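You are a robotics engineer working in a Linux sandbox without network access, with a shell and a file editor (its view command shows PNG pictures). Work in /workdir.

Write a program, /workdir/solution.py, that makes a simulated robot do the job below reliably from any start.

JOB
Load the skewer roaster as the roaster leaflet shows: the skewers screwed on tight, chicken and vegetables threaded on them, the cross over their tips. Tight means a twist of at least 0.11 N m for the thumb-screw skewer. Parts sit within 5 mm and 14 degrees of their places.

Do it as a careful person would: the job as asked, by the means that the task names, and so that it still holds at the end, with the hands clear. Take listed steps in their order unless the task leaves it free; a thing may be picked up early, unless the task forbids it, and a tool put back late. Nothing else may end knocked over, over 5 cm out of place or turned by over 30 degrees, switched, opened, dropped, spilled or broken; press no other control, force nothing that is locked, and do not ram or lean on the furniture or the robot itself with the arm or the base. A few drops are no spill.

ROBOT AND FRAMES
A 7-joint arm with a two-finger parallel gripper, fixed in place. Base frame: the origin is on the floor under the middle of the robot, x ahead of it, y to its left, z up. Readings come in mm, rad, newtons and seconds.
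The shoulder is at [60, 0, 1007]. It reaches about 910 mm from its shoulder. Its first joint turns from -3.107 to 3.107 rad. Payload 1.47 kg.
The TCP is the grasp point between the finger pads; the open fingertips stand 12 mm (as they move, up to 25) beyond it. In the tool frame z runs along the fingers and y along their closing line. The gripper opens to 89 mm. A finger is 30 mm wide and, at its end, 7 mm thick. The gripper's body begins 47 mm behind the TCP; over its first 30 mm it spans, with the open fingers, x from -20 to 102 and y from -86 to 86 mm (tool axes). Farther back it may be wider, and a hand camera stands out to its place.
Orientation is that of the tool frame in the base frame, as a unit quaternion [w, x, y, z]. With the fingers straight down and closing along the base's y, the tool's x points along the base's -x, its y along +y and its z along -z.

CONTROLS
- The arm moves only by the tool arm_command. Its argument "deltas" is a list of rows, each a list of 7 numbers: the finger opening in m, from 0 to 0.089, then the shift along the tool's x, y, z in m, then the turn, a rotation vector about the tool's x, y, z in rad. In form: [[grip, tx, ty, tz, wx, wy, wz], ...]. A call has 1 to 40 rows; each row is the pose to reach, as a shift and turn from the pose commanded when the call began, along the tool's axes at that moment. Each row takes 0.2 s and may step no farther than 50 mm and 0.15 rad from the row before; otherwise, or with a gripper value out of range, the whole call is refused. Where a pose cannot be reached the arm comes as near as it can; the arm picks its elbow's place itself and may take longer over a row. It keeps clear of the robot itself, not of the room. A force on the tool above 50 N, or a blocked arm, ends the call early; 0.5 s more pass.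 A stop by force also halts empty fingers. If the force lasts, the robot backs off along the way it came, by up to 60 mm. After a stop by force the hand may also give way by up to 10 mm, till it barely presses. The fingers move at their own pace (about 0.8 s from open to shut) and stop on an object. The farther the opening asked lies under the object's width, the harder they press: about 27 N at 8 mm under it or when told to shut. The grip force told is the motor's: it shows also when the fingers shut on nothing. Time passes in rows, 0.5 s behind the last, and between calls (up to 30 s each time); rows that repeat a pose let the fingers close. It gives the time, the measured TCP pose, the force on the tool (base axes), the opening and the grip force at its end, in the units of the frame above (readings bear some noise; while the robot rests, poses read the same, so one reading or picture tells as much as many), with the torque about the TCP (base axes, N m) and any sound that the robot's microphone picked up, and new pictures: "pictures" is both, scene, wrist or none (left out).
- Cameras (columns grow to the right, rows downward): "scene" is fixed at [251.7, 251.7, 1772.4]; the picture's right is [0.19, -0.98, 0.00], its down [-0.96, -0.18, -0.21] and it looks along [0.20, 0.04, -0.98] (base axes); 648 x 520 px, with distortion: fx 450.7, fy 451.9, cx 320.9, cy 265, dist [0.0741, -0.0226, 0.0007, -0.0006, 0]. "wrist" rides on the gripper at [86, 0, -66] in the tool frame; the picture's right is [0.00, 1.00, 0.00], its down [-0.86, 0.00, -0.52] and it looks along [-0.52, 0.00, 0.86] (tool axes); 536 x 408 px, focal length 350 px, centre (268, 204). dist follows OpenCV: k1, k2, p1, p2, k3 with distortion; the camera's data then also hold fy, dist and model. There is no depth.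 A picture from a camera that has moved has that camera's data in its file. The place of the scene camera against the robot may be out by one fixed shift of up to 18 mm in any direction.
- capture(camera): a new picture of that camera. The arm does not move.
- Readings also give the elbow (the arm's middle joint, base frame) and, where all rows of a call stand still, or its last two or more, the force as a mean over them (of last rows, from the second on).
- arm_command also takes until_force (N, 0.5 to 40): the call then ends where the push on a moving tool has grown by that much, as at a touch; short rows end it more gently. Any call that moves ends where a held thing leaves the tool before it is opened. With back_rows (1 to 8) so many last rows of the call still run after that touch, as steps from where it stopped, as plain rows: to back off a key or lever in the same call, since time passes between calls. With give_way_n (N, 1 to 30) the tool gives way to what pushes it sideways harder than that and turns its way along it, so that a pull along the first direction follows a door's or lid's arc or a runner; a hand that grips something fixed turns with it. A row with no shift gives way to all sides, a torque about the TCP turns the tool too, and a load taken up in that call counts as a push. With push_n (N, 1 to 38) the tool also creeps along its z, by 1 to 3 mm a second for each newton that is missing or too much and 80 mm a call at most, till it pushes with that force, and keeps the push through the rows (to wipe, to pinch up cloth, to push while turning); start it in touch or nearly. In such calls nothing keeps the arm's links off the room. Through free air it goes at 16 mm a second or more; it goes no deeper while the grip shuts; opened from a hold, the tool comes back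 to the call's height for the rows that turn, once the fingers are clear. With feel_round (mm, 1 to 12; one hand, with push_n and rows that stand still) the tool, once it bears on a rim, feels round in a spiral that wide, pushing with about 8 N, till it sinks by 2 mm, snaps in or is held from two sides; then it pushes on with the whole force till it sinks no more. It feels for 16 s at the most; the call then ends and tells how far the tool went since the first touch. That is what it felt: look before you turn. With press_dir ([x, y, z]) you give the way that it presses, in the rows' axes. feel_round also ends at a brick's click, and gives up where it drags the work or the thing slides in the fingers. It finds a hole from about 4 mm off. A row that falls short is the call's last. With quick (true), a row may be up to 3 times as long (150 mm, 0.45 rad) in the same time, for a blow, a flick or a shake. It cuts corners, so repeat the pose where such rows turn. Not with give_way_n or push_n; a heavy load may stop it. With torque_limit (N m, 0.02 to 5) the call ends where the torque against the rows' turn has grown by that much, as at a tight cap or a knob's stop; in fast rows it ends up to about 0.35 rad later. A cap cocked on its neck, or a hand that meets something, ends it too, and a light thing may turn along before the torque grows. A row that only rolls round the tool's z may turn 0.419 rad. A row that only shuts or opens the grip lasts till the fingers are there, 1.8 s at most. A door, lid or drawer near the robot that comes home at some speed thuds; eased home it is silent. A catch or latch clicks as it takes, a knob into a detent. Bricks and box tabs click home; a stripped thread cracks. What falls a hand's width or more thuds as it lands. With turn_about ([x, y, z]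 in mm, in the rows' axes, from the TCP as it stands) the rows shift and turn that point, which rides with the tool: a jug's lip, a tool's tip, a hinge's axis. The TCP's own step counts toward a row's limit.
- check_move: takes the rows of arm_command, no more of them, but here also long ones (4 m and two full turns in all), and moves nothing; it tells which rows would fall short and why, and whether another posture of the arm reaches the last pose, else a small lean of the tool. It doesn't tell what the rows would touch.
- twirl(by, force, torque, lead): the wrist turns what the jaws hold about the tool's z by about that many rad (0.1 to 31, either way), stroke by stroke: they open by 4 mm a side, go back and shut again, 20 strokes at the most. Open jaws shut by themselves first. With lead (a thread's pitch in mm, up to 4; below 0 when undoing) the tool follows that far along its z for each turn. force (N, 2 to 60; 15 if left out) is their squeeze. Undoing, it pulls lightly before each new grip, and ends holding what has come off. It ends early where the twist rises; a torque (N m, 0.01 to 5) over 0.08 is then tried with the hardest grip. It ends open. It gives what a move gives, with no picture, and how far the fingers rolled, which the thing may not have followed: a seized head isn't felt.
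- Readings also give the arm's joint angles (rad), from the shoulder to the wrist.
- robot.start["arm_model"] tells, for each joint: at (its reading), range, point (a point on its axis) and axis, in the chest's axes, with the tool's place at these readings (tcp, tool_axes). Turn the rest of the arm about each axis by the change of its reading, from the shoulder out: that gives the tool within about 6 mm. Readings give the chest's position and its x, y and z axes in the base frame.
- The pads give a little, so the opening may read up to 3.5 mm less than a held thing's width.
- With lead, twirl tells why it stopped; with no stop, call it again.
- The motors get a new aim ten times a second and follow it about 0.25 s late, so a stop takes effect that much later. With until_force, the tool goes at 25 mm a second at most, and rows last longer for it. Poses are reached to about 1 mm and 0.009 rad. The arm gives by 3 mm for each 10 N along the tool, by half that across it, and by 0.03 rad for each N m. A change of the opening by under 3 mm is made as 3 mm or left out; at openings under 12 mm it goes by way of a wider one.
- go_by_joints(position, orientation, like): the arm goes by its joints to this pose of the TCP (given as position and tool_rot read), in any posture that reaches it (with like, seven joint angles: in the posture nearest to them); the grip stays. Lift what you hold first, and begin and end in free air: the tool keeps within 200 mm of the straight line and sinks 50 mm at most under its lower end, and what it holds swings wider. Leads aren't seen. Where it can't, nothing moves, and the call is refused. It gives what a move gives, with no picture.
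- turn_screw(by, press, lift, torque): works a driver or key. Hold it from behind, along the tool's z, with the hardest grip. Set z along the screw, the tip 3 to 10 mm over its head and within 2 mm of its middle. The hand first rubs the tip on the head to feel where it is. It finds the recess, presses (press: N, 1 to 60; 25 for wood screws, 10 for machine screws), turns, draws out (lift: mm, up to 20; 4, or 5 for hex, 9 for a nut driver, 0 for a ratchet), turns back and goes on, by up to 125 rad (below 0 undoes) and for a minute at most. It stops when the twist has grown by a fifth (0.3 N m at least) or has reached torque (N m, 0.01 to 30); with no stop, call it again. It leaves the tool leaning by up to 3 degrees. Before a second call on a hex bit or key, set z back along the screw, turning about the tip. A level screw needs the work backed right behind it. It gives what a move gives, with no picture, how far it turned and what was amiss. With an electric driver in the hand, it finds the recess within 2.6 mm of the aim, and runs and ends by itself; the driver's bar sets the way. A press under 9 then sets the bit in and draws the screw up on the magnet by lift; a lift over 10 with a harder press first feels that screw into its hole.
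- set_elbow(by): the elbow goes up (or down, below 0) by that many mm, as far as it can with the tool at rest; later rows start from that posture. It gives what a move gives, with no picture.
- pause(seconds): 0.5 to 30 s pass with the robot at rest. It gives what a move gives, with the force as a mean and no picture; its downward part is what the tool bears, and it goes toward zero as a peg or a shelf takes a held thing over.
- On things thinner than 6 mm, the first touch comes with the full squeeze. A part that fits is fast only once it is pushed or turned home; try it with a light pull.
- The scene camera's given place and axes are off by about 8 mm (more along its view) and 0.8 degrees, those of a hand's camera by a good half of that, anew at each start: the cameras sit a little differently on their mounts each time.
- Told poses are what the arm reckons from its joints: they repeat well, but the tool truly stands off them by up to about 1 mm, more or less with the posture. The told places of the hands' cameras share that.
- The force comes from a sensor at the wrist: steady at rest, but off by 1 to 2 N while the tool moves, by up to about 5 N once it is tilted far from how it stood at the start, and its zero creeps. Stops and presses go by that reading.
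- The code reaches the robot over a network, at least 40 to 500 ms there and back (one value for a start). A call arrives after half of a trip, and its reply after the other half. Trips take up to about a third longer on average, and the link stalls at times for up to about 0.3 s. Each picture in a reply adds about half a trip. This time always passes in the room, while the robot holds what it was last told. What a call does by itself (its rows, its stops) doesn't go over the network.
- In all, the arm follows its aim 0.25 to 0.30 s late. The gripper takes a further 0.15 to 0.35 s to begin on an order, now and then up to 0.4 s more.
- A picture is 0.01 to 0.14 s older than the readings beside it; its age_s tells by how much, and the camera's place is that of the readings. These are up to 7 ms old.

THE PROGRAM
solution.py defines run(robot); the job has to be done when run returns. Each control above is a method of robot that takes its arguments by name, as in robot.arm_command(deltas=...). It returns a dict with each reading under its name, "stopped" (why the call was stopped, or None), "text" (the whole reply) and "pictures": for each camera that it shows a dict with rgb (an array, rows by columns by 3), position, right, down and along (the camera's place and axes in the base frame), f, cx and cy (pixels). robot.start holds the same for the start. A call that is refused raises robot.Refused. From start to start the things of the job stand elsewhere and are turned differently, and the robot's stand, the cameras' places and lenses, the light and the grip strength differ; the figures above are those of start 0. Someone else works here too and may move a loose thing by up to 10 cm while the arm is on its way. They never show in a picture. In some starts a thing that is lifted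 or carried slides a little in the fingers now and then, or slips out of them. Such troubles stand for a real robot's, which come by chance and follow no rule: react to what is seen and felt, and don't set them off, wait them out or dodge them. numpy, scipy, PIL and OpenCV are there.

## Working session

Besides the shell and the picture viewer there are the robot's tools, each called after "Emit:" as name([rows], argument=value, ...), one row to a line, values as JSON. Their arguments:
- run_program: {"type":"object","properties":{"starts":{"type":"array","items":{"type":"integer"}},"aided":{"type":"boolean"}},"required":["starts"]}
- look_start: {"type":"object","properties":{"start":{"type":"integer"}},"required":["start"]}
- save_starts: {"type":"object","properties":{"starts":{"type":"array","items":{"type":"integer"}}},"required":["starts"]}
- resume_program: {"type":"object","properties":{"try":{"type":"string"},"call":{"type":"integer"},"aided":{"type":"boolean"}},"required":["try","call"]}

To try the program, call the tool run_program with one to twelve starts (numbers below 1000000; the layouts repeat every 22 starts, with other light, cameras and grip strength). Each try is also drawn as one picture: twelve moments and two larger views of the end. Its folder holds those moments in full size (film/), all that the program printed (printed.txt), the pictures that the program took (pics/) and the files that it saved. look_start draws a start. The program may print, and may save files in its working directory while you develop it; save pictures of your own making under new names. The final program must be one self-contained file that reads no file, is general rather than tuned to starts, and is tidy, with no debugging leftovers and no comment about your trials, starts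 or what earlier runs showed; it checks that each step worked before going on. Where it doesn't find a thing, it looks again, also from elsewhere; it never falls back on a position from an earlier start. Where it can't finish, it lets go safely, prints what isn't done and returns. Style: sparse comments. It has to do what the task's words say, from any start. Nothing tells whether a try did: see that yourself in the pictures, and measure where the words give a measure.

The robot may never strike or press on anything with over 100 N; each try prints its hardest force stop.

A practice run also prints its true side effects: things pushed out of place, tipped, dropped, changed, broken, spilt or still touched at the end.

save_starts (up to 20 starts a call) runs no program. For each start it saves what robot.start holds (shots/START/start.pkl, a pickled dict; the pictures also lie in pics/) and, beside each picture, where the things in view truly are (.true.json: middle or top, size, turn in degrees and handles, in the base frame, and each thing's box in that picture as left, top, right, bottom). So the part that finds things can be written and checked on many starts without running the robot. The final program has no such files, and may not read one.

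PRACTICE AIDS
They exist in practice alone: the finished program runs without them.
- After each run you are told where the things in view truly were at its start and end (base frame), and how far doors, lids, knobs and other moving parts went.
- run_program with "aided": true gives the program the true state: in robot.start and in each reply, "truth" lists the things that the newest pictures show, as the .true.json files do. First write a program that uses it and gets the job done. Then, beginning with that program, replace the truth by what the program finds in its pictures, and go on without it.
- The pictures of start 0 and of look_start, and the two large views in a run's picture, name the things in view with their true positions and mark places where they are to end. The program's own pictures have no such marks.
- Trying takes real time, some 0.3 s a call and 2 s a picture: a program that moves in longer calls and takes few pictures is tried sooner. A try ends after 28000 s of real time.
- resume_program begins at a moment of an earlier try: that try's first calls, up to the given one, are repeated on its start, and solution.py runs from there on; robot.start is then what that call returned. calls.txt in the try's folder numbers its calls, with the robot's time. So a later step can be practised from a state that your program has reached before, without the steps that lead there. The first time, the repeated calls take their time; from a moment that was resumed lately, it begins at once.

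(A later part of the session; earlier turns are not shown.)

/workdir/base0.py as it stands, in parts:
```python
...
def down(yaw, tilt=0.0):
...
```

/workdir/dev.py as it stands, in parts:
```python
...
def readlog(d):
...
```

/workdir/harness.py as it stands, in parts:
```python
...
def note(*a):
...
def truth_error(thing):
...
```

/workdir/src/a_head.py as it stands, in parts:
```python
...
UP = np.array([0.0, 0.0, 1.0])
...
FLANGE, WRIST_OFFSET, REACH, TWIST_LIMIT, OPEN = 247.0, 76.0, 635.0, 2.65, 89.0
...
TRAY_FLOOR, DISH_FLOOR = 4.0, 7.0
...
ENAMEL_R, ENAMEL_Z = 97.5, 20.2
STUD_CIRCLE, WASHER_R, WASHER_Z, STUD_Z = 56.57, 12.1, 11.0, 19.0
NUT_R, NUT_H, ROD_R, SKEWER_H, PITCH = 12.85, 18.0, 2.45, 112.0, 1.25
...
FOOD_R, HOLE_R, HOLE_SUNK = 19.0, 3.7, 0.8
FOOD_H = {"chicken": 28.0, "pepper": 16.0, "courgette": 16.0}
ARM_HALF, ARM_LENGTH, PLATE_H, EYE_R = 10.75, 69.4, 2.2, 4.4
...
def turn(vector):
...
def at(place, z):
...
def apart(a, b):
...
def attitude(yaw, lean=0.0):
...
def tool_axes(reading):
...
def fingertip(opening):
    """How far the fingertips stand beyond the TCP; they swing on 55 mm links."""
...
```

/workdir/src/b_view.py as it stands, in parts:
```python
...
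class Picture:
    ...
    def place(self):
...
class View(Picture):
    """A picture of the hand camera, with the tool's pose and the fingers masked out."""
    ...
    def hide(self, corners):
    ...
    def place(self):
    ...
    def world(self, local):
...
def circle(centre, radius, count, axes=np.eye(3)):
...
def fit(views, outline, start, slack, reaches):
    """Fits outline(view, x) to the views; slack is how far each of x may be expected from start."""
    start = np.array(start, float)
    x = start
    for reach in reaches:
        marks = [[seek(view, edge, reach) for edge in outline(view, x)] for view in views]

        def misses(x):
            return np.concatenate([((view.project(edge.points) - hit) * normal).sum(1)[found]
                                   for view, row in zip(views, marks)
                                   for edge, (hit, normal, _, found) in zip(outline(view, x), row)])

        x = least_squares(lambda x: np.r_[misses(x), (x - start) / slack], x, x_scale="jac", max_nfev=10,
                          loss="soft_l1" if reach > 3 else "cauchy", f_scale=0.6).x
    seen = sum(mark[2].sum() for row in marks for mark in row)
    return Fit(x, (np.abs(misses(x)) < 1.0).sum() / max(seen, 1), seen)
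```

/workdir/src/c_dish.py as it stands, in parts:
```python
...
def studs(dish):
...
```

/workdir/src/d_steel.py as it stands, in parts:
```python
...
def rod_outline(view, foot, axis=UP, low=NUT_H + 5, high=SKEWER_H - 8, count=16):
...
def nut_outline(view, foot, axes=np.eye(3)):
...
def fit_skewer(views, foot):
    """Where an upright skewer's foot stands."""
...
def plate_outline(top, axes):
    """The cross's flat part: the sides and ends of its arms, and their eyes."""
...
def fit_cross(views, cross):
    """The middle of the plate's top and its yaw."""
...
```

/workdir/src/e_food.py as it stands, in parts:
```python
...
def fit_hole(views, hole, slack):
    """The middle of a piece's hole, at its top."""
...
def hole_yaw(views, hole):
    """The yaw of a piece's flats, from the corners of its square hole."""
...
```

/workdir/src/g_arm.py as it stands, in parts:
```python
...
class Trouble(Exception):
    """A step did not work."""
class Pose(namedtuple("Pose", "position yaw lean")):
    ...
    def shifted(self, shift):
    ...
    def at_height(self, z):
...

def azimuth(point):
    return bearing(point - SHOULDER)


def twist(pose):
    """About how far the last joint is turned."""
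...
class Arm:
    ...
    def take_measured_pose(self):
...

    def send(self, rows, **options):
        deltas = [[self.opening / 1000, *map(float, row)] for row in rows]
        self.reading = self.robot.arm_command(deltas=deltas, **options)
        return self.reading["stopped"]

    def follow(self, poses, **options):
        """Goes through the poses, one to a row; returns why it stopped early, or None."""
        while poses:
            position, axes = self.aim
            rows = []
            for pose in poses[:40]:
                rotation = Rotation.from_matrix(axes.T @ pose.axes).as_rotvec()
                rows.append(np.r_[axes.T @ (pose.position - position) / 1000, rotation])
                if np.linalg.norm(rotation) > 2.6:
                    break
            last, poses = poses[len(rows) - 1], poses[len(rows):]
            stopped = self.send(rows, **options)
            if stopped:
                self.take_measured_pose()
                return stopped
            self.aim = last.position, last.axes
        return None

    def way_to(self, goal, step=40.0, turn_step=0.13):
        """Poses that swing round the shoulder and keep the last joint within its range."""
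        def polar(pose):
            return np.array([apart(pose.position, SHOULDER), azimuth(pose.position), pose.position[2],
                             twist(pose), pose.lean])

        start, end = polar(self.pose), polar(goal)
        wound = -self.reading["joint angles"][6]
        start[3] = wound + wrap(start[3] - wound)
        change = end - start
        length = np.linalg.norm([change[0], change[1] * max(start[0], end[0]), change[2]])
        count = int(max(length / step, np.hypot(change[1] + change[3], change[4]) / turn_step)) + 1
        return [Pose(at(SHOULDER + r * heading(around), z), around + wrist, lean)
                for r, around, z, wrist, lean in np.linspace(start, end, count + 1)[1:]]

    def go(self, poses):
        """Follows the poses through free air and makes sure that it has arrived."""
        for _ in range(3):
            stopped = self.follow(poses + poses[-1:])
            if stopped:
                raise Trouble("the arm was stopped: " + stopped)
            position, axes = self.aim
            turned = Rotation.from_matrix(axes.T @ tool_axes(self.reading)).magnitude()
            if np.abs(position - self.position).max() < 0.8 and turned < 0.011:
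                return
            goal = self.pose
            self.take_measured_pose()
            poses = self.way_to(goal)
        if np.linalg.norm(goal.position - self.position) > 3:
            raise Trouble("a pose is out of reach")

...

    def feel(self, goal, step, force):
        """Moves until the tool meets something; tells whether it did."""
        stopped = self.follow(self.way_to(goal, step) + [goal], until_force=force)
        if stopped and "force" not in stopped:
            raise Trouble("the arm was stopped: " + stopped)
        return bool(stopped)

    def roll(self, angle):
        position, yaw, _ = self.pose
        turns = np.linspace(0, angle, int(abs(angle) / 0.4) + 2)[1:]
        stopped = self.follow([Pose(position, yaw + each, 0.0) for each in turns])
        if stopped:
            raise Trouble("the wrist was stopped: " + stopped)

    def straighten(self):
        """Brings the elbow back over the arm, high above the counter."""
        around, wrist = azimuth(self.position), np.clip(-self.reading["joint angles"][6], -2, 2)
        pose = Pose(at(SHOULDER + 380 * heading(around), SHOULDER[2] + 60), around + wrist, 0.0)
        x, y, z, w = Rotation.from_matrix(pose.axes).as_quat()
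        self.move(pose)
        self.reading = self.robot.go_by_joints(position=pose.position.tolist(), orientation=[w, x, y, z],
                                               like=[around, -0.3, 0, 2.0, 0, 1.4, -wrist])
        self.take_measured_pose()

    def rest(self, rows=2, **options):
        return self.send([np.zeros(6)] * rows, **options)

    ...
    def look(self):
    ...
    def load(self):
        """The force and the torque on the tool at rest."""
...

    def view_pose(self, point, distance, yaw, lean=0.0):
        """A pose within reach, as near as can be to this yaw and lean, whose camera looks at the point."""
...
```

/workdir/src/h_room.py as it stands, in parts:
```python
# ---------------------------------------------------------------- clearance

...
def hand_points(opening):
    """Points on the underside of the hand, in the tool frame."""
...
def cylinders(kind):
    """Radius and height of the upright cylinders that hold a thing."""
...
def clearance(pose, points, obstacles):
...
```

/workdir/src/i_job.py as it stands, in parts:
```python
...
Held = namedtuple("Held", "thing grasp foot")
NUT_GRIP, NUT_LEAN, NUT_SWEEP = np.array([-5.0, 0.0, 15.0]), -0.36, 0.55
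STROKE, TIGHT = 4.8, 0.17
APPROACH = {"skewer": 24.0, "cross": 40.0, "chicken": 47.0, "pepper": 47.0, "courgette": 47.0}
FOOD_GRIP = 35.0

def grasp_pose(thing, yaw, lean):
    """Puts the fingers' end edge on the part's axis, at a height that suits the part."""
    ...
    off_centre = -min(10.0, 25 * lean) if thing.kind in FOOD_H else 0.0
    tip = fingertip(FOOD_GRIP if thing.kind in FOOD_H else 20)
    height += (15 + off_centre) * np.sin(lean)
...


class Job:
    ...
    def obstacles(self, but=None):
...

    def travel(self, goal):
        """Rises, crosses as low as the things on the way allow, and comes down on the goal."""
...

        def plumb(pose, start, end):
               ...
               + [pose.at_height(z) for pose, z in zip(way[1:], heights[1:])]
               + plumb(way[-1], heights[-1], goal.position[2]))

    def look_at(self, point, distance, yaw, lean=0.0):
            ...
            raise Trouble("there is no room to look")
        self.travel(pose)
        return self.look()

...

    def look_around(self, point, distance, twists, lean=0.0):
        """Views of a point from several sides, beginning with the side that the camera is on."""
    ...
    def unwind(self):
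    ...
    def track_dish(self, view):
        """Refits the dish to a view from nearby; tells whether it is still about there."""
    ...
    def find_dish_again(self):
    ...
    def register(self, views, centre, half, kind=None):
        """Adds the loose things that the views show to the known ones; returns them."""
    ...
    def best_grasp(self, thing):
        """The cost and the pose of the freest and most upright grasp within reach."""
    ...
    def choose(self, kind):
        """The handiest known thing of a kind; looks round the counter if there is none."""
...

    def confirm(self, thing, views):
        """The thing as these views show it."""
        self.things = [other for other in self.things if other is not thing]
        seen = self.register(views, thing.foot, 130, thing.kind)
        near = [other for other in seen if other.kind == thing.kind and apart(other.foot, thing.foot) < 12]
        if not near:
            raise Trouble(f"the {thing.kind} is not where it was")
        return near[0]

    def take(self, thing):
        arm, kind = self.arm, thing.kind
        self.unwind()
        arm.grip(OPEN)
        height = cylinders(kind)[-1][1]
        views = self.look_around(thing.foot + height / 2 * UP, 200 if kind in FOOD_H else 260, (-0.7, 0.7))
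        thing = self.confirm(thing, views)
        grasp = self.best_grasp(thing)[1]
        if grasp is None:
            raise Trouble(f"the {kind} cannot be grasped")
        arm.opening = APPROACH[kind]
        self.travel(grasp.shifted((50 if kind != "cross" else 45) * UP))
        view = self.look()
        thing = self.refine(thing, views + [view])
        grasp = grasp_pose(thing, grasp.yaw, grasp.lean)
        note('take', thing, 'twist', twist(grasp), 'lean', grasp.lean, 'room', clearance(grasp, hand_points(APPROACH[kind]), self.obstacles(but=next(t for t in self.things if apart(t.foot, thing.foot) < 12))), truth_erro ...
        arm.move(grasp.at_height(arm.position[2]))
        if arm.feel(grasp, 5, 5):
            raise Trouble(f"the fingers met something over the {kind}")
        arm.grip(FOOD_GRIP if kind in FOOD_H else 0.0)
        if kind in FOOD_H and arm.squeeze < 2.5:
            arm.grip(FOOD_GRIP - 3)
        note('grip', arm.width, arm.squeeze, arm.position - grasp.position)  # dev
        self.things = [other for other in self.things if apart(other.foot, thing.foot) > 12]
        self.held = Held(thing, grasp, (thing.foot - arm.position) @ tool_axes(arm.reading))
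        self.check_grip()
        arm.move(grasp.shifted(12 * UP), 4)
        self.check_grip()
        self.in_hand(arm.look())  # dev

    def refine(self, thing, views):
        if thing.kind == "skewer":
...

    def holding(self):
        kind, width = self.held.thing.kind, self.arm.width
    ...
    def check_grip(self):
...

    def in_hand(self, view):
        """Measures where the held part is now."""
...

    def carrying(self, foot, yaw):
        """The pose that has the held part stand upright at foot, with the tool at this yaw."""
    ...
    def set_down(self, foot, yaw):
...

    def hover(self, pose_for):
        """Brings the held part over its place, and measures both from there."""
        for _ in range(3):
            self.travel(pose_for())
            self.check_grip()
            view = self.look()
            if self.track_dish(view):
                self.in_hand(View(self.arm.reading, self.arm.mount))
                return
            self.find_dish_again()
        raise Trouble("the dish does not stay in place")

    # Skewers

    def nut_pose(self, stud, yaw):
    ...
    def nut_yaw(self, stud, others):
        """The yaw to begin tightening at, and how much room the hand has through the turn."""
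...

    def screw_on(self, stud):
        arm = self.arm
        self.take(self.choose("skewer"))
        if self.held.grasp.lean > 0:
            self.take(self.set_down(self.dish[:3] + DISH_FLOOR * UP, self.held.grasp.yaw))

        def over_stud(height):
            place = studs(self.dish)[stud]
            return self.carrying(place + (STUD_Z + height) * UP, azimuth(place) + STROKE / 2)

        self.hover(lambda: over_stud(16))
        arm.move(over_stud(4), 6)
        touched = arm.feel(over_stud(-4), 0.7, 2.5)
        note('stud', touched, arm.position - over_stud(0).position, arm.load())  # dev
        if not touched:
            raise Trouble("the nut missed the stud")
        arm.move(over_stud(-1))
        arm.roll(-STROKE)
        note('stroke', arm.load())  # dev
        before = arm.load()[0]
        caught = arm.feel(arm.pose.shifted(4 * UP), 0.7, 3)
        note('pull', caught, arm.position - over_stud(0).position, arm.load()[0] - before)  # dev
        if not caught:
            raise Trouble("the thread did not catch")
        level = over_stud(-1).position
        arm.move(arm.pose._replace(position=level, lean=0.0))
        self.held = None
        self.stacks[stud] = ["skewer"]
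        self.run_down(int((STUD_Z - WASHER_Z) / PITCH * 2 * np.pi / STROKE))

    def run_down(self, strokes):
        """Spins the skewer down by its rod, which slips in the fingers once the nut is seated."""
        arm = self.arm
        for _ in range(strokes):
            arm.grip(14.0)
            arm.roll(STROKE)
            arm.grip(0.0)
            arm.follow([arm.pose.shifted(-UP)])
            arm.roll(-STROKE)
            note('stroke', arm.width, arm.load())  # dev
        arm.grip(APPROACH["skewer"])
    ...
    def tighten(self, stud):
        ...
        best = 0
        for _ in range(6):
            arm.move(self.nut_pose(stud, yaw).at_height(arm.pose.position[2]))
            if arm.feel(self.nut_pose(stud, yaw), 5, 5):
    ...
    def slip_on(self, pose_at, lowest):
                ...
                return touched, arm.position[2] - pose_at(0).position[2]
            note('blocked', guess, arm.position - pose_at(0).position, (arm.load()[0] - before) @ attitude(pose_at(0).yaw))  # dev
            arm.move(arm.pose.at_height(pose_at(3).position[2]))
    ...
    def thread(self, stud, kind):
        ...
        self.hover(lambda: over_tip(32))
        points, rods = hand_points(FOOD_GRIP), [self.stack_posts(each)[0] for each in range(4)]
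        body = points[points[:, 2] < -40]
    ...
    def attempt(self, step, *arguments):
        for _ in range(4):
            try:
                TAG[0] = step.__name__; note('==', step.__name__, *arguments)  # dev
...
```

View /workdir/runs/015_start0/film.png

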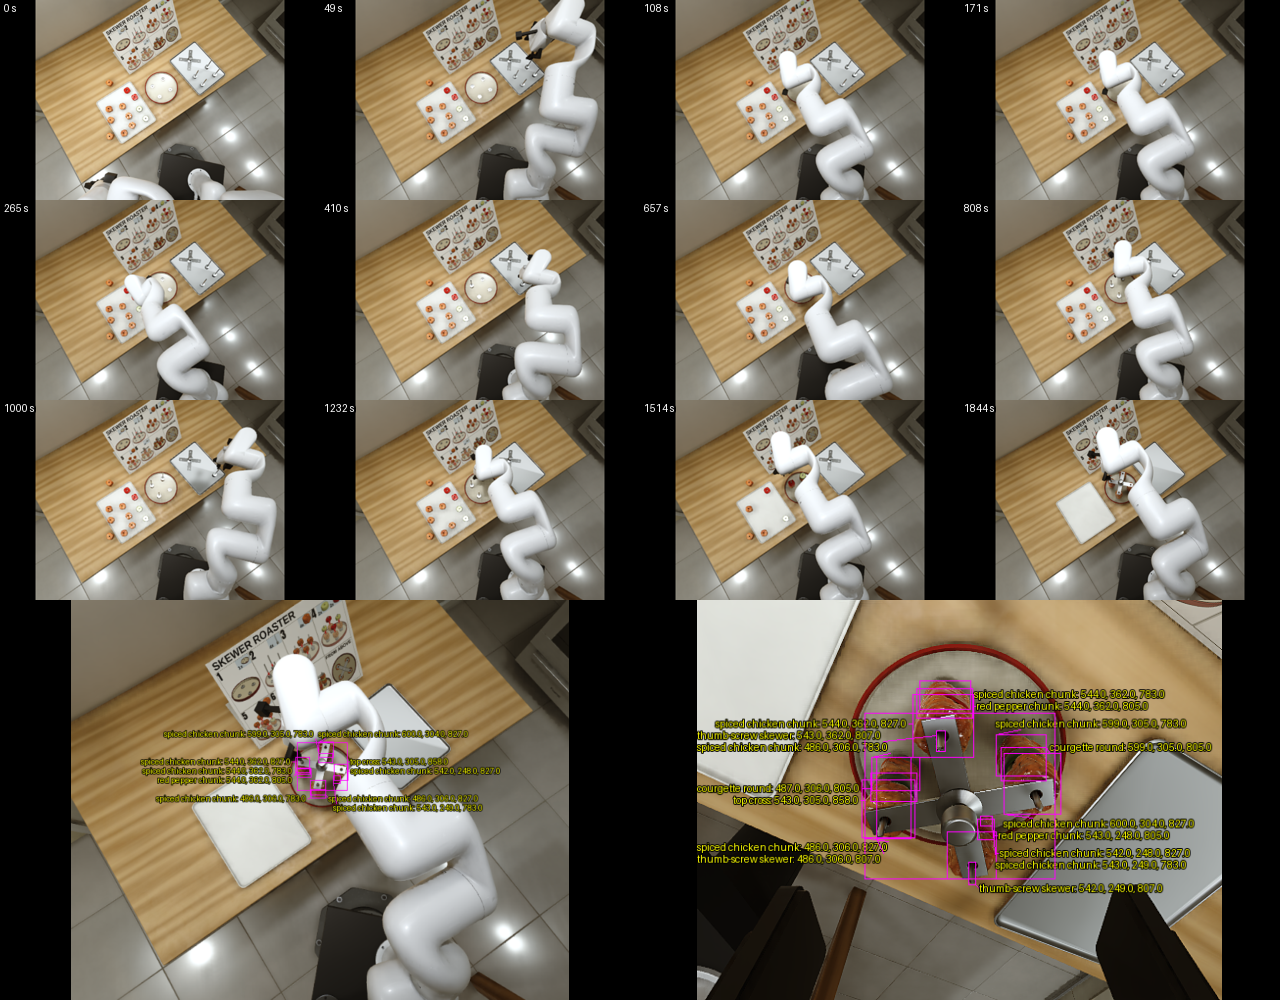

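```bash
cd /workdir; ls -l --time-style=full-iso solution.py runs/015_start0/{film.png,log.txt,pics/002_wrist.png} | cut -c24-; cut -c1-200 runs/015_start0/log.txt | sed 's/Thing(kind=//; s/np.float64//g; s/array//g' | awk '($1>=262 && $1<=330) || ($1>=590&&$1<=660) || ($1>=761 && $1<=870)|| ($1>=895 && $1<=950) || $1>1114' | grep -v "STOP stopped in row.*force" | grep -v "stroke 4.8"
```

```text
t 1459036 1970-01-01 00:00:00.000000000 +0000 runs/015_start0/film.png
t   17058 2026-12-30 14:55:02.371063891 +0000 runs/015_start0/log.txt
t   64014 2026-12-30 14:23:39.278984466 +0000 solution.py
264 grip 4.8 25.4 [-0.23 -0.45 -0.3 ]
266 in hand [-0.04 -0.13  0.11] [0.] 0.823 62 grip 4.8 25.2
269 track [-0.17  0.08 -0.21 -0.  ] 0.984 187
269 in hand [-1.78 -0.05  5.45] [0.] 0.891 64 grip 4.8 25.7
274 stud True [ 0.04 -0.41 -3.51] (([ 1.17, -0.61, -0.56]), ([-0.04, -0.06,  0.  ]))
278 stroke (([ 0.08, -0.05, -1.1 ]), ([0.02, 0.  , 0.  ]))
281 pull False [ 0.24 -0.21  2.99] [ 0.04 -0.02 -0.05]
281 TROUBLE the thread did not catch
289 == screw_on 2
300 refine [ 0.08 -0.19  0.03] 0.874 0.865 74
300 take 'skewer', foot=([611.47,  55.1 , 743.53]), yaw=0.0) twist 0.0 lean 0.0 room 33.407 ERR [ 0.47 -0.9  -0.47] 38
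304 grip 4.8 25.2 [ 0.03 -0.5  -0.22]
306 in hand [0.2  0.62 0.1 ] [0.] 0.806 62 grip 4.8 25.3
309 track [-0.31  0.35 -0.27 -0.  ] 0.984 189
309 in hand [-0.28  0.15  0.07] [0.] 0.726 62 grip 4.8 25.1
312 stud True [-0.98 -0.63 -1.1 ] (([-1.15, -0.99, -2.7 ]), ([0.02, 0.05, 0.01]))
317 stroke (([-4.05, -2.38, -3.74]), ([0.03, 0.02, 0.02]))
320 pull True [-0.28  0.87 -2.1 ] [-1.05 -0.83  3.46]
596 refine [-0.02 -0.15 -0.24] 0.896 0.824 74
596 take 'skewer', foot=([684.6 ,  -8.68, 743.54]), yaw=0.0) twist 0.0 lean 0.0 room 84.322 ERR [ 0.6  -1.68 -0.46] 41
600 grip 4.8 25.0 [-0.8  -0.52  0.07]
602 in hand [0.18 0.59 0.11] [0.] 0.831 65 grip 4.8 25.3
605 track [ 0.28  0.23 -0.08 -0.  ] 0.961 155
605 in hand [-1.58  0.4   2.56] [0.] 0.923 65 grip 4.8 26.1
608 stud True [-0.09 -0.42 -3.69] (([ 0.05, -1.17, -1.97]), ([0.04, 0.04, 0.  ]))
613 stroke (([ 0.06, -0.42, -0.73]), ([0.07, 0.03, 0.  ]))
616 pull False [0.01 0.08 2.71] [ 0.11 -0.03 -0.13]
616 TROUBLE the thread did not catch
625 == screw_on 3
633 refine [-0.05 -0.12 -0.23] 0.919 0.892 74
633 take 'skewer', foot=([684.9 ,  -8.72, 743.11]), yaw=0.0) twist 0.0 lean 0.0 room 83.891 ERR [-0.1  -1.72 -0.89] -44
637 grip 4.8 25.2 [-0.2   0.32 -0.19]
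639 in hand [ 0.06 -0.49  0.08] [0.] 0.857 63 grip 4.8 25.4
642 track [-0.24  0.41 -0.23 -0.  ] 0.968 157
642 in hand [-0.24  0.03  0.08] [0.] 0.905 63 grip 4.8 25.3
645 stud True [ 0.35 -0.43 -1.83] (([-1.48, -2.06,  0.1 ]), ([-0.01,  0.06,  0.  ]))
649 stroke (([ 1.12, -0.57, -5.94]), ([ 0.09, -0.04, -0.02]))
652 pull True [-0.35  0.27 -2.43] [-1.56 -0.33  5.09]
761 tighten 15.0 -2.127 25.6 [0.08 0.08 0.11 0.1  0.16 0.16 0.21]
764 == thread 0 chicken
772 refine [-0.04  0.01  0.21] 0.967 1.0 20
772 take 'chicken', foot=([335.97, 461.53, 744.24]), yaw=(0.6854542463022917)) twist -0.308 lean 0.0 room 19.13 ERR [ 1.97 -0.47  0.24] -6
776 grip 37.2 4.0 [-0.17 -0.63  0.15]
778 in hand [ 0.03  0.2  -0.01] [] 0.75 20 grip 37.2 3.7
780 track [ 0.2  -0.67 -0.05  0.  ] 0.951 205
780 in hand [-0.15 -0.   -0.  ] [] 0.9 20 grip 37.2 4.3
787 threaded chicken False over seat 17.279 lowest 18.0 twist 0.295
792 == thread 1 chicken
801 refine [-0.01 -0.06 -0.02] 1.0 1.0 20
801 take 'chicken', foot=([385.44, 511.04, 744.24]), yaw=(0.35332291280821204)) twist -0.637 lean 0.0 room 18.737 ERR [1.44 0.04 0.24] 0
805 grip 37.2 4.0 [-0.04  0.06 -0.04]
807 in hand [ 0.12 -0.47  0.  ] [] 0.75 20 grip 37.2 4.1
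810 track [-0.06  0.35 -0.25 -0.  ] 0.913 195
810 in hand [-0.17  0.19 -0.  ] [] 0.8 20 grip 37.2 4.1
815 threaded chicken False over seat 17.868 lowest 18.0 twist 0.143
820 == thread 2 chicken
830 refine [0.   0.   0.01] 0.667 0.0 20
830 TROUBLE the chicken has moved
835 == thread 2 chicken
842 TROUBLE the chicken is not where it was
845 == thread 2 chicken
855 refine [-0.01  0.09 -0.  ] 0.983 1.0 20
855 take 'chicken', foot=([325.53, 471.15, 744.23]), yaw=(-0.3668121245235092)) twist 0.136 lean 0.0 room 21.047 ERR [1.53 0.15 0.23] -0
859 grip 37.2 4.6 [ 0.17  0.05 -0.04]
861 in hand [0.25 0.28 0.  ] [] 0.8 20 grip 37.2 4.4
863 track [ 0.34  0.03 -0.12  0.  ] 0.884 242
863 in hand [ 0.04 -0.25 -0.  ] [] 0.8 20 grip 37.2 4.6
868 threaded chicken False over seat 18.066 lowest 18.0 twist 0.137
899 == thread 0 courgette
907 refine [ 0.07 -0.02 -0.13] 1.0 1.0 20
907 take 'courgette', foot=([389.18, 408.3 , 743.99]), yaw=(0.254557580839027)) twist 0.0 lean 0.0 room 34.66 ERR [ 1.18 -0.7  -0.01] 40
913 grip 35.1 9.6 [ 0.52 -0.2   0.3 ]
915 in hand [-0.33  0.59 -0.  ] [] 0.8 20 grip 35.1 9.6
917 track [-0.26  0.25  0.06 -0.  ] 0.94 167
917 in hand [0.65 0.05 0.  ] [] 0.9 20 grip 35.1 9.4
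921 threaded courgette True over seat 0.225 lowest -4.0 twist -0.674
926 == thread 1 pepper
936 refine [-0.01  0.16  0.05] 0.917 0.95 20
936 take 'pepper', foot=([454.99, 451.13, 744.3 ]), yaw=(0.7050590753445781)) twist -0.129 lean 0.0 room 22.039 ERR [ 1.99 -0.87  0.3 ] 0
940 grip 36.9 5.7 [0.31 1.17 0.29]
943 in hand [ 0.17 -1.42 -0.  ] [] 0.5 20 grip 36.9 5.8
945 track [ 0.07 -0.19  0.11 -0.  ] 0.873 189
945 in hand [ 0.19  0.67 -0.  ] [] 0.6 20 grip 36.9 5.6
950 threaded pepper True over seat -0.264 lowest -4.0 twist 0.144
1119 == cap
1128 refine [ 0.04 -0.07 -0.44] 0.921 0.847 144
1128 take 'cross', foot=([759.4 , 155.3 , 744.24]), yaw=(0.07482715914217102)) twist 0.0 lean 0.05 room 43.419 ERR [ 1.4  -1.7   0.24] -45
1132 grip 24.9 26.2 [0.32 0.17 0.45]
1134 in hand [ 0.33 -0.12  0.08] [ 0.07 -0.01] 0.825 126 grip 24.9 26.9
1136 track [-0.13  0.02 -0.1   0.  ] 1.0 54
1136 in hand [-0.1   0.08 -0.1 ] [-0.02 -0.  ] 0.787 127 grip 24.9 26.2
1140 capped True over seat 0.514
1147 cross [0.94 0.27 0.5  0.  ] 0.906
1147 END calls 1147 sim 1844.4 cpu 33.31ls: cannot access 'runs/015_start0/pics/002_wrist.png': No such file or directory
```

```bash
cd /workdir; ls runs/015_start0/pics | wc -l; ls runs/015_start0/pics | head -3; python - <<'E'
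from dev import *
L=readlog('015_start0')
for a,b in zip(L[:-1],L[1:]):
    if 793<=b['n']<=821 or 44<=b['n']<=60:
        d=b['kw'].get('deltas'); R=tool_axes(a); want=R@np.array(d[0][1:4])*1000; got=np.array(b['position'])-a['position']
        print(b['n'],round(b['time']-a['time'],1),d[1],want.round(1),(got-want).round(1),{k:v for k,v in b['kw'].items() if k!='deltas'},(b['stopped'] or '')[:20])
print(sum('wrist' in l['pictures'] for l in L))
E
```

```text
282
000_scene.json
000_scene.png
000_wrist.json
44 0.8 1 [0. 0. 0.] [ 0.   0.1 -0.2] {'pictures': 'wrist'} 
45 5.2 22 [-100.4  241.    19.1] [-0.9 -0.1 -1.6] {} 
46 1.0 2 [-7.3 10.2  0.8] [0.6 0.1 0.5] {} 
47 1.8 2 [-0.8 -0.9  0.3] [ 0.  -0.3  0.2] {} 
48 1.7 1 [0. 0. 0.] [0.1 0.1 0. ] {'pictures': 'wrist'} 
49 1.3 3 [-1.4  0.3 -9.1] [-0.8  0.  -0.2] {} 
50 3.0 13 [-0. -0. -8.] [0.6 0.1 0.6] {'until_force': 2.5} stopped in row 12: t
51 1.2 3 [0. 0. 0.] [0.  0.1 0. ] {} 
52 1.0 2 [0.1 0.1 2.3] [ 0.1 -0.   1.1] {} 
53 1.0 2 [-0.1 -0.1 -1.1] [-0.4 -0.2 -0.4] {} 
54 2.0 7 [0. 0. 0.] [ 0.1 -0.1 -1.7] {} 
55 1.7 5 [0. 0. 0.] [-1.  -0.9 -0.4] {} 
56 1.2 3 [0. 0. 0.] [0.  0.1 0. ] {} 
57 1.2 3 [0. 0. 0.] [0. 0. 0.] {} 
58 1.5 7 [-0.  0.  4.] [-0.1 -0.  -4. ] {'until_force': 3} stopped in row 5: th
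59 1.2 3 [0. 0. 0.] [0.2 0.  0. ] {} 
60 1.0 2 [1.4 1.1 2.5] [-0.4 -0.2 -2.4] {} 
793 2.1 1 [0. 0. 0.] [0. 0. 0.] {} 
794 1.2 3 [0. 0. 0.] [0. 0. 0.] {} 
795 3.3 13 [-238.7  202.2  -63. ] [ 0.6  0.3 -1.1] {} 
796 1.0 2 [-0.9 -0.6 -0.2] [-0.2  0.2  0.5] {} 
797 0.8 1 [0. 0. 0.] [0.1 0.  0. ] {'pictures': 'wrist'} 
798 3.1 12 [ 18. -12.  -0.] [ 0.1 -0.4 -0.3] {} 
799 0.8 1 [0. 0. 0.] [-0.2  0.  -0.3] {'pictures': 'wrist'} 
800 1.5 3 [-16.7  -4.3 -36.4] [ 0.2 -0.1  0.3] {} 
801 0.8 1 [0. 0. 0.] [0. 0. 0.] {'pictures': 'wrist'} 
802 1.1 2 [-0.  -0.1  0.2] [ 0.   0.2 -0.2] {} 
803 3.0 12 [ -0.1   0.1 -50.3] [0.1 0.  0.2] {'until_force': 5} 
804 1.3 1 [0. 0. 0.] [-0.1 -0.1 -0.2] {} 
805 1.2 3 [0. 0. 0.] [0.1 0.  0. ] {} 
806 1.6 5 [ 0. -0. 12.] [-0.1  0.1  0.3] {} 
807 0.8 1 [0. 0. 0.] [ 0.   0.  -0.2] {'pictures': 'wrist'} 
808 3.1 12 [ 159.6 -151.1  138.2] [ 0.1 -0.3 -0.3] {} 
809 1.0 2 [-0.2  0.6  0.8] [-0.2  0.5 -0. ] {} 
810 0.9 1 [0. 0. 0.] [0.1 0.  0.1] {'pictures': 'wrist'} 
811 1.5 4 [ -0.    0.7 -29. ] [ 0.1 -0.7  0.3] {} 
812 1.3 3 [0. 0. 0.] [0.  0.  0.1] {} 
813 3.4 14 [ -0.   0. -12.] [-0.2  0.4 -0.5] {'until_force': 3} 
814 5.2 23 [ -0.    0.1 -64. ] [ 0.4 -0.3  0.3] {'until_force': 4} 
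815 1.6 5 [-0.  0. -3.] [-0.3 -0.1 -0.4] {'until_force': 3} 
816 1.2 1 [0. 0. 0.] [0.  0.  0.1] {} 
817 1.3 3 [0. 0. 0.] [ 0.   0.  -0.1] {} 
818 1.6 5 [ 0.  -0.1 50. ] [0.7 0.6 0.8] {} 
819 1.8 6 [22.9 22.5 58.7] [-0.8 -0.  -0.2] {} 
820 0.8 1 [0. 0. 0.] [ 0.  -0.2  0.1] {'pictures': 'wrist'} 
821 2.1 1 [0. 0. 0.] [0.1 0.  0. ] {} 
140
```

```bash
cd /workdir; cat > edit.py <<'E'
def sub(path, old, new, count=1):
    s = open('/workdir/' + path).read()
    assert s.count(old) >= 1, (path, old[:60])
    assert count != 1 or s.count(old) == 1, ('twice', path, old[:60])
    open('/workdir/' + path, 'w').write(s.replace(old, new))
def between(path, start, end, new):
    s = open('/workdir/' + path).read()
    a = s.index(start); b = s.index(end, a + 1) if end else len(s)
    open('/workdir/' + path, 'w').write(s[:a] + new + s[b:])
E
python - <<'E'
from edit import *
between('src/b_view.py','        x = least_squares(lambda x: np.r_[misses','    seen = sum(','''        def residuals(x):
            miss = misses(x) / 0.6
            cost = 2 * (np.hypot(1, miss) - 1) if reach > 3 else np.log1p(miss ** 2)
            return np.r_[0.6 * np.sign(miss) * np.sqrt(cost), (x - start) / slack]

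        x = least_squares(residuals, x, x_scale="jac", max_nfev=10).x
''')
between('src/g_arm.py','    def send(','    def way_to','''    def send(self, rows, **options):
        try:
            self.reading = self.robot.arm_command(deltas=[list(map(float, row)) for row in rows], **options)
        except self.robot.Refused as refusal:
            raise Trouble(f"a move was refused: {refusal}") from refusal
        return self.reading["stopped"]

    def row(self, pose, opening):
        position, axes = self.aim
        return np.r_[opening / 1000, axes.T @ (pose.position - position) / 1000,
                     Rotation.from_matrix(axes.T @ pose.axes).as_rotvec()]

    def follow(self, poses, openings=None, **options):
        """Goes through the poses, one to a row; returns why it stopped early, or None."""
        steps = list(zip(poses, openings or [self.opening] * len(poses)))
        while steps:
            rows = []
            for pose, opening in steps[:40]:
                rows.append(self.row(pose, opening))
                if np.linalg.norm(rows[-1][4:]) > 2.7:
                    break
            last, steps = steps[len(rows) - 1][0], steps[len(rows):]
            stopped = self.send(rows, **({} if steps and "pictures" in options else options))
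            if stopped:
                self.take_measured_pose()
                return stopped
            self.aim = last.position, last.axes
        return None

''')
between('src/g_arm.py','    def go(self','    def feel','''    def go(self, poses, **options):
        """Follows the poses through free air and makes sure that it has arrived."""
        goal = poses[-1]
        for _ in range(3):
            stopped = self.follow(poses + [goal] * 2, **options)
            if stopped:
                raise Trouble("the arm was stopped: " + stopped)
            turned = Rotation.from_matrix(goal.axes.T @ tool_axes(self.reading)).magnitude()
            if np.abs(goal.position - self.position).max() < 0.85 and turned < 0.011:
                return
            note('redo', self.position - goal.position, turned)  # dev
            self.take_measured_pose()
            poses = self.way_to(goal)
        if np.linalg.norm(goal.position - self.position) > 3:
            raise Trouble("a pose is out of reach")

    def move(self, goal, step=40.0, **options):
        self.go(self.way_to(goal, step), **options)

''')
between('src/g_arm.py','    def roll(','    def straighten','')
between('src/g_arm.py','    def rest(','    def view_pose','''    def rest(self, rows, **options):
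        return self.send([[self.opening / 1000, 0, 0, 0, 0, 0, 0]] * rows, **options)

    def grip(self, opening):
        self.opening = opening
        self.rest(3)

    def view(self):
        """The picture that came with the last move, or a new one."""
        if "wrist" not in (self.reading.get("pictures") or {}):
            self.rest(1, pictures="wrist")
        return View(self.reading, self.mount)

    def force(self):
        return np.array(self.reading.get("mean force", self.reading["force"]))

''')
J='src/i_job.py'
sub(J,'STROKE, TIGHT = 4.8, 0.17','STROKE, TIGHT = 5.0, 0.17')
sub(J,'FOOD_GRIP = 35.0','GRIP = {"skewer": 0.0, "cross": 0.0, "chicken": 34.5, "pepper": 35.0, "courgette": 33.5}')
sub(J,'tip = fingertip(FOOD_GRIP if thing.kind in FOOD_H else 20)','tip = fingertip(36 if thing.kind in FOOD_H else 20)')
sub(J,'def travel(self, goal):','def travel(self, goal, **options):')
sub(J,'+ plumb(way[-1], heights[-1], goal.position[2]))','+ plumb(way[-1], heights[-1], goal.position[2]), **options)')
between(J,'        self.travel(pose)\n        return self.look()','    def look_around','''        self.travel(pose, pictures="wrist")
        return self.view()

    def view(self):
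        """The latest view, with a held part masked out."""
        view = self.arm.view()
        if self.held:
            foot = view.world(self.held.foot)
            for radius, height in cylinders(self.held.thing.kind):
                view.hide(np.concatenate([circle(foot + z * UP, radius + 2, 12).points for z in (-3, height)]))
        return view

''')
between(J,'    def confirm(','    def holding','''    def confirm(self, thing, views):
        """The thing as these views show it."""
        self.things = [other for other in self.things if other is not thing]
        seen = self.register(views, thing.foot, 130, thing.kind)
        near = [other for other in seen if other.kind == thing.kind and apart(other.foot, thing.foot) < 12]
        if not near:
            raise Trouble(f"the {thing.kind} is not where it was")
        return near[0]

    def take(self, thing):
        arm, kind = self.arm, thing.kind
        self.unwind()
        arm.opening = OPEN
        middle = thing.foot + cylinders(kind)[-1][1] / 2 * UP
        views = self.look_around(middle, 200 if kind in FOOD_H else 260, (-0.7, 0.7))
        thing = self.confirm(thing, views)
        grasp = self.best_grasp(thing)[1]
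        if grasp is None:
            raise Trouble(f"the {kind} cannot be grasped")
        arm.opening = APPROACH[kind]
        self.travel(grasp.shifted(45 * UP), pictures="wrist")
        self.things = [other for other in self.things if other is not thing]
        thing = refine(thing, views + [self.view()])
        self.things.append(thing)
        grasp = grasp_pose(thing, grasp.yaw, grasp.lean)
        note('take', thing.foot, 'twist', twist(grasp), 'lean', grasp.lean, 'room', clearance(grasp, hand_points(APPROACH[kind]), self.obstacles(but=thing)), truth_error(thing))  # dev
        if arm.feel(grasp, 5, 5):
            raise Trouble(f"the fingers met something over the {kind}")
        arm.grip(GRIP[kind])
        if kind in FOOD_H and arm.squeeze < 2.5:
            arm.grip(GRIP[kind] - 3)
        note('grip', arm.width, arm.squeeze, arm.position - grasp.position)  # dev
        self.things.pop()
        self.held = Held(thing, grasp, (thing.foot - arm.position) @ tool_axes(arm.reading))
        self.check_grip()
        arm.move(grasp.shifted(8 * UP), 4, pictures="wrist")
        self.check_grip()
        self.in_hand(arm.view())

''')
sub('src/h_room.py','# ---------------------------------------------------------------- clearance','''def refine(thing, views):
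    """Fits a thing to all its views; the last must still show it in place."""
    if thing.kind == "skewer":
        result = fit_skewer(views, thing.foot)
        last = fit(views[-1:], lambda view, x: rod_outline(view, x) + nut_outline(view, x), result.x, 0.1, (2,))
        better = thing._replace(foot=result.x)
    elif thing.kind == "cross":
        result = fit_cross(views, np.r_[thing.foot + PLATE_H * UP, thing.yaw])
        last = fit_cross(views[-1:], result.x)
        better = thing._replace(foot=result.x[:3] - PLATE_H * UP, yaw=result.x[3])
    else:
        rise = (FOOD_H[thing.kind] - HOLE_SUNK) * UP
        result = fit_hole(views, thing.foot + rise, (2, 2, 2))
        last = fit_hole(views[-1:], result.x, (1, 1, 0.01))
        better = thing._replace(foot=result.x - rise, yaw=hole_yaw(views, result.x))
    note('refine', better.foot - thing.foot, result.support, last.support, last.seen)  # dev
    if last.support < 0.5:
        raise Trouble(f"the {thing.kind} has moved")
    return better


# ---------------------------------------------------------------- clearance''')
between(J,'    def in_hand(','    def carrying','''    def in_hand(self, view, sliding=False):
        """Measures where the held part is: across at a known height, or how far it has slid down."""
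        thing, grasp, local = self.held
        foot, yaw = view.world(local), thing.yaw + self.arm.pose.yaw - grasp.yaw
        across = view.tool[:, 1]
        slack = (0.01, 0.01, 5) if sliding else (3, 3, 0.01)
        if thing.kind == "skewer":
            result = fit([view], lambda view, x: rod_outline(view, x, high=66) + nut_outline(view, x),
                         foot, slack, (12, 4, 2))
            now = result.x
        elif thing.kind == "cross":
            result = fit([view], lambda view, x: plate_outline(x[:3], turn(x[4] * across) @ turn(x[3] * UP)),
                         np.r_[foot + PLATE_H * UP, yaw, 0], (3, 3, 3, 0.05, 0.05), (10, 4, 2))
            now = result.x[:3] - PLATE_H * UP
            thing = thing._replace(yaw=thing.yaw + result.x[3] - yaw)
        else:
            rise = (FOOD_H[thing.kind] - HOLE_SUNK) * UP
            result = fit_hole([view], foot + rise, slack)
            now = result.x - rise
        note('in hand', int(sliding), view.local(now) - local, result.x[3:], result.support, 'grip', self.arm.width, self.arm.squeeze, truth_in_hand(view, thing.kind, now))  # dev
        if result.support < 0.45:
            raise Trouble(f"the {thing.kind} has shifted in the fingers")
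        self.held = Held(thing, grasp, view.local(now))

''')
between(J,'    def hover(','    # Skewers','''    def hover(self, pose_for):
        """Brings the held part over its place, and measures both from there."""
        for _ in range(3):
            self.travel(pose_for(), pictures="wrist")
            self.check_grip()
            if self.track_dish(self.view()):
                self.in_hand(self.arm.view(), sliding=True)
                return
            self.find_dish_again()
        raise Trouble("the dish does not stay in place")

''')
between(J,'    def screw_on(','    # Food','''    def screw_on(self, stud):
        arm = self.arm
        self.take(self.choose("skewer"))
        if self.held.grasp.lean > 0:
            self.take(self.set_down(self.dish[:3] + DISH_FLOOR * UP, self.held.grasp.yaw))
        first = azimuth(studs(self.dish)[stud]) + STROKE / 2

        def over_stud(height):
            return self.carrying(studs(self.dish)[stud] + (STUD_Z + height) * UP, first)

        for shift in ([0, 0, 0], [0, 0, 0], [1, 0, 0], [-1, 0, 0], [0, 1, 0], [0, -1, 0]):
            self.hover(lambda: over_stud(14))
            if self.catch_thread(lambda height: over_stud(height).shifted(attitude(first) @ shift)):
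                break
        else:
            raise Trouble("the thread does not catch")
        self.held = None
        self.stacks[stud] = ["skewer"]
        self.run_down(Pose(at(studs(self.dish)[stud], arm.position[2]), first - STROKE / 2, 0.0))

    def catch_thread(self, over_stud):
        """Sets the nut on the stud, turns it once, and pulls lightly to see whether it holds."""
        arm = self.arm
        arm.move(over_stud(3), 6)
        touched = arm.feel(over_stud(-5), 0.7, 2.5)
        note('stud', touched, arm.position - over_stud(0).position, self.held.foot)  # dev
        if not touched:
            return False
        start = over_stud(0).at_height(arm.position[2] - 0.5)
        arm.follow([start] + rolled(start, 0, -STROKE) + rolled(start, -STROKE, -STROKE) * 2)
        before = arm.force()
        arm.feel(arm.pose.shifted(3 * UP), 0.7, 5)
        risen = arm.position[2] - start.position[2]
        note('pull', risen, before, arm.force())  # dev
        return risen < 1.7

    def run_down(self, middle):
        """Spins the skewer down by its rod, which slips in the fingers once the nut is seated."""
        arm, half = self.arm, STROKE / 2
        arm.grip(14.0)
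        arm.follow(rolled(middle, -half, 0))
        arm.move(middle)
        for _ in range(int((STUD_Z - WASHER_Z) / PITCH * 2 * np.pi / STROKE) + 1):
            lower = middle.shifted(-UP)
            back, forth = rolled(middle, 0, half), rolled(lower, half, -half)
            parts = ((back, 14.0), (back[-1:], 0.0), (rolled(lower, half, half) + forth, 0.0),
                     (forth[-1:], 14.0), (rolled(lower, -half, 0), 14.0))
            stopped = arm.follow([pose for poses, _ in parts for pose in poses],
                                 [opening for poses, opening in parts for _ in poses])
            if stopped:
                break
            middle = lower
        arm.grip(APPROACH["skewer"])
        arm.move(arm.pose.shifted(50 * UP), 15)

    def torque_on_nut(self, stud, readings):
        """The clockwise torque that the sensor shows about the stud, as a mean of some readings."""
        values = []
        for _ in range(readings):
            self.arm.rest(1)
            lever = (self.arm.position - studs(self.dish)[stud]) / 1000
            values.append(self.arm.reading["torque"][2] + np.cross(lever, self.arm.force())[2])
        return np.mean(values)

    def tighten(self, stud):
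        arm = self.arm
        arm.opening = 40.0
        for _ in range(3):
            room, yaw = self.nut_yaw(stud, [other for other in range(4) if other != stud and self.stacks[other]])
            if room < -6:
                raise Trouble("there is no room to grip the nut")
            self.travel(self.nut_pose(stud, yaw).shifted(115 * UP), pictures="wrist")
            if self.track_dish(self.view()):
                break
            self.find_dish_again()
        else:
            raise Trouble("the dish does not stay in place")
        arm.move(self.nut_pose(stud, yaw).shifted(115 * UP))
        tight = any(self.turn_nut(stud, yaw) for _ in range(8))
        arm.move(arm.pose.shifted(115 * UP), 20)
        if not tight:
            raise Trouble("the skewer is not tight")

    def turn_nut(self, stud, yaw):
        """One pull on the nut; tells whether it has come tight."""
        arm = self.arm
        if arm.feel(self.nut_pose(stud, yaw), 5, 5):
            raise Trouble("the fingers met something over the nut")
        zero = self.torque_on_nut(stud, 3)
        arm.grip(0.0)
        if abs(arm.width - 2 * NUT_R) > 3.5:
            raise Trouble("the nut is not in the fingers")
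        turned, torque = 0.0, 0.0
        log = []  # dev
        while turned < NUT_SWEEP and torque < TIGHT:
            turned += np.clip(TIGHT - torque, 0.04, 0.1)
            arm.follow([self.nut_pose(stud, yaw - turned)])
            torque = self.torque_on_nut(stud, 1) - zero
            if torque > TIGHT - 0.02:
                torque = (torque + 2 * (self.torque_on_nut(stud, 2) - zero)) / 3
            log.append(round(torque, 3))  # dev
        arm.grip(40.0)
        note('tighten', twist(arm.pose), turned, np.array(log), 'zero', zero, self.torque_on_nut(stud, 3))  # dev
        return torque >= TIGHT

''')
sub('src/g_arm.py','def azimuth(point)','''def rolled(pose, start, end):
    """Poses that roll an upright tool from one angle past this pose to another."""
    angles = np.linspace(start, end, int(abs(end - start) / 0.4) + 2)[1:]
    return [pose._replace(yaw=pose.yaw + angle) for angle in angles]


def azimuth(point)''')
sub(J,'before = arm.load()[0]\n            if not arm.feel(pose_at(-9)','before = arm.force()\n            if not arm.feel(pose_at(-9)')
sub(J,"(arm.load()[0] - before) @ attitude","(arm.force() - before) @ attitude")
sub(J,'hand_points(FOOD_GRIP)','hand_points(GRIP[kind])')
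sub(J,'for _ in range(4):\n            try:','for _ in range(6):\n            try:')
sub('src/a_head.py','56.57, 12.1, 11.0, 19.0','56.57, 12.1, 11.0, 18.0')
E
cat >> harness.py <<'E'
def truth_in_hand(view, kind, foot):
    T = [t for t in (PX[0].last.get('truth') or []) if kind in t['name']]
    if not T: return ''
    t = min(T, key=lambda t: np.linalg.norm(t['centre'] - foot))
    return 'TRUE %s tilt %s' % ((np.array(t['centre']) - t['size'][2] / 2 * UP - foot) @ view.tool, t.get('tilt'))
E
./mk.sh; cat > lg.sh <<'E'
#!/bin/bash
# lg.sh RUN from to
cut -c1-220 runs/$1/log.txt | sed 's/np.float64//g; s/array//g' | awk -v a=${2:-0} -v b=${3:-99999} '$1+0>=a && $1+0<=b' | grep -v "STOP stopped in row.*as much\|STOP.*changed by as" | tr -s ' '
E
chmod +x lg.sh
```

```text
(no output)
```

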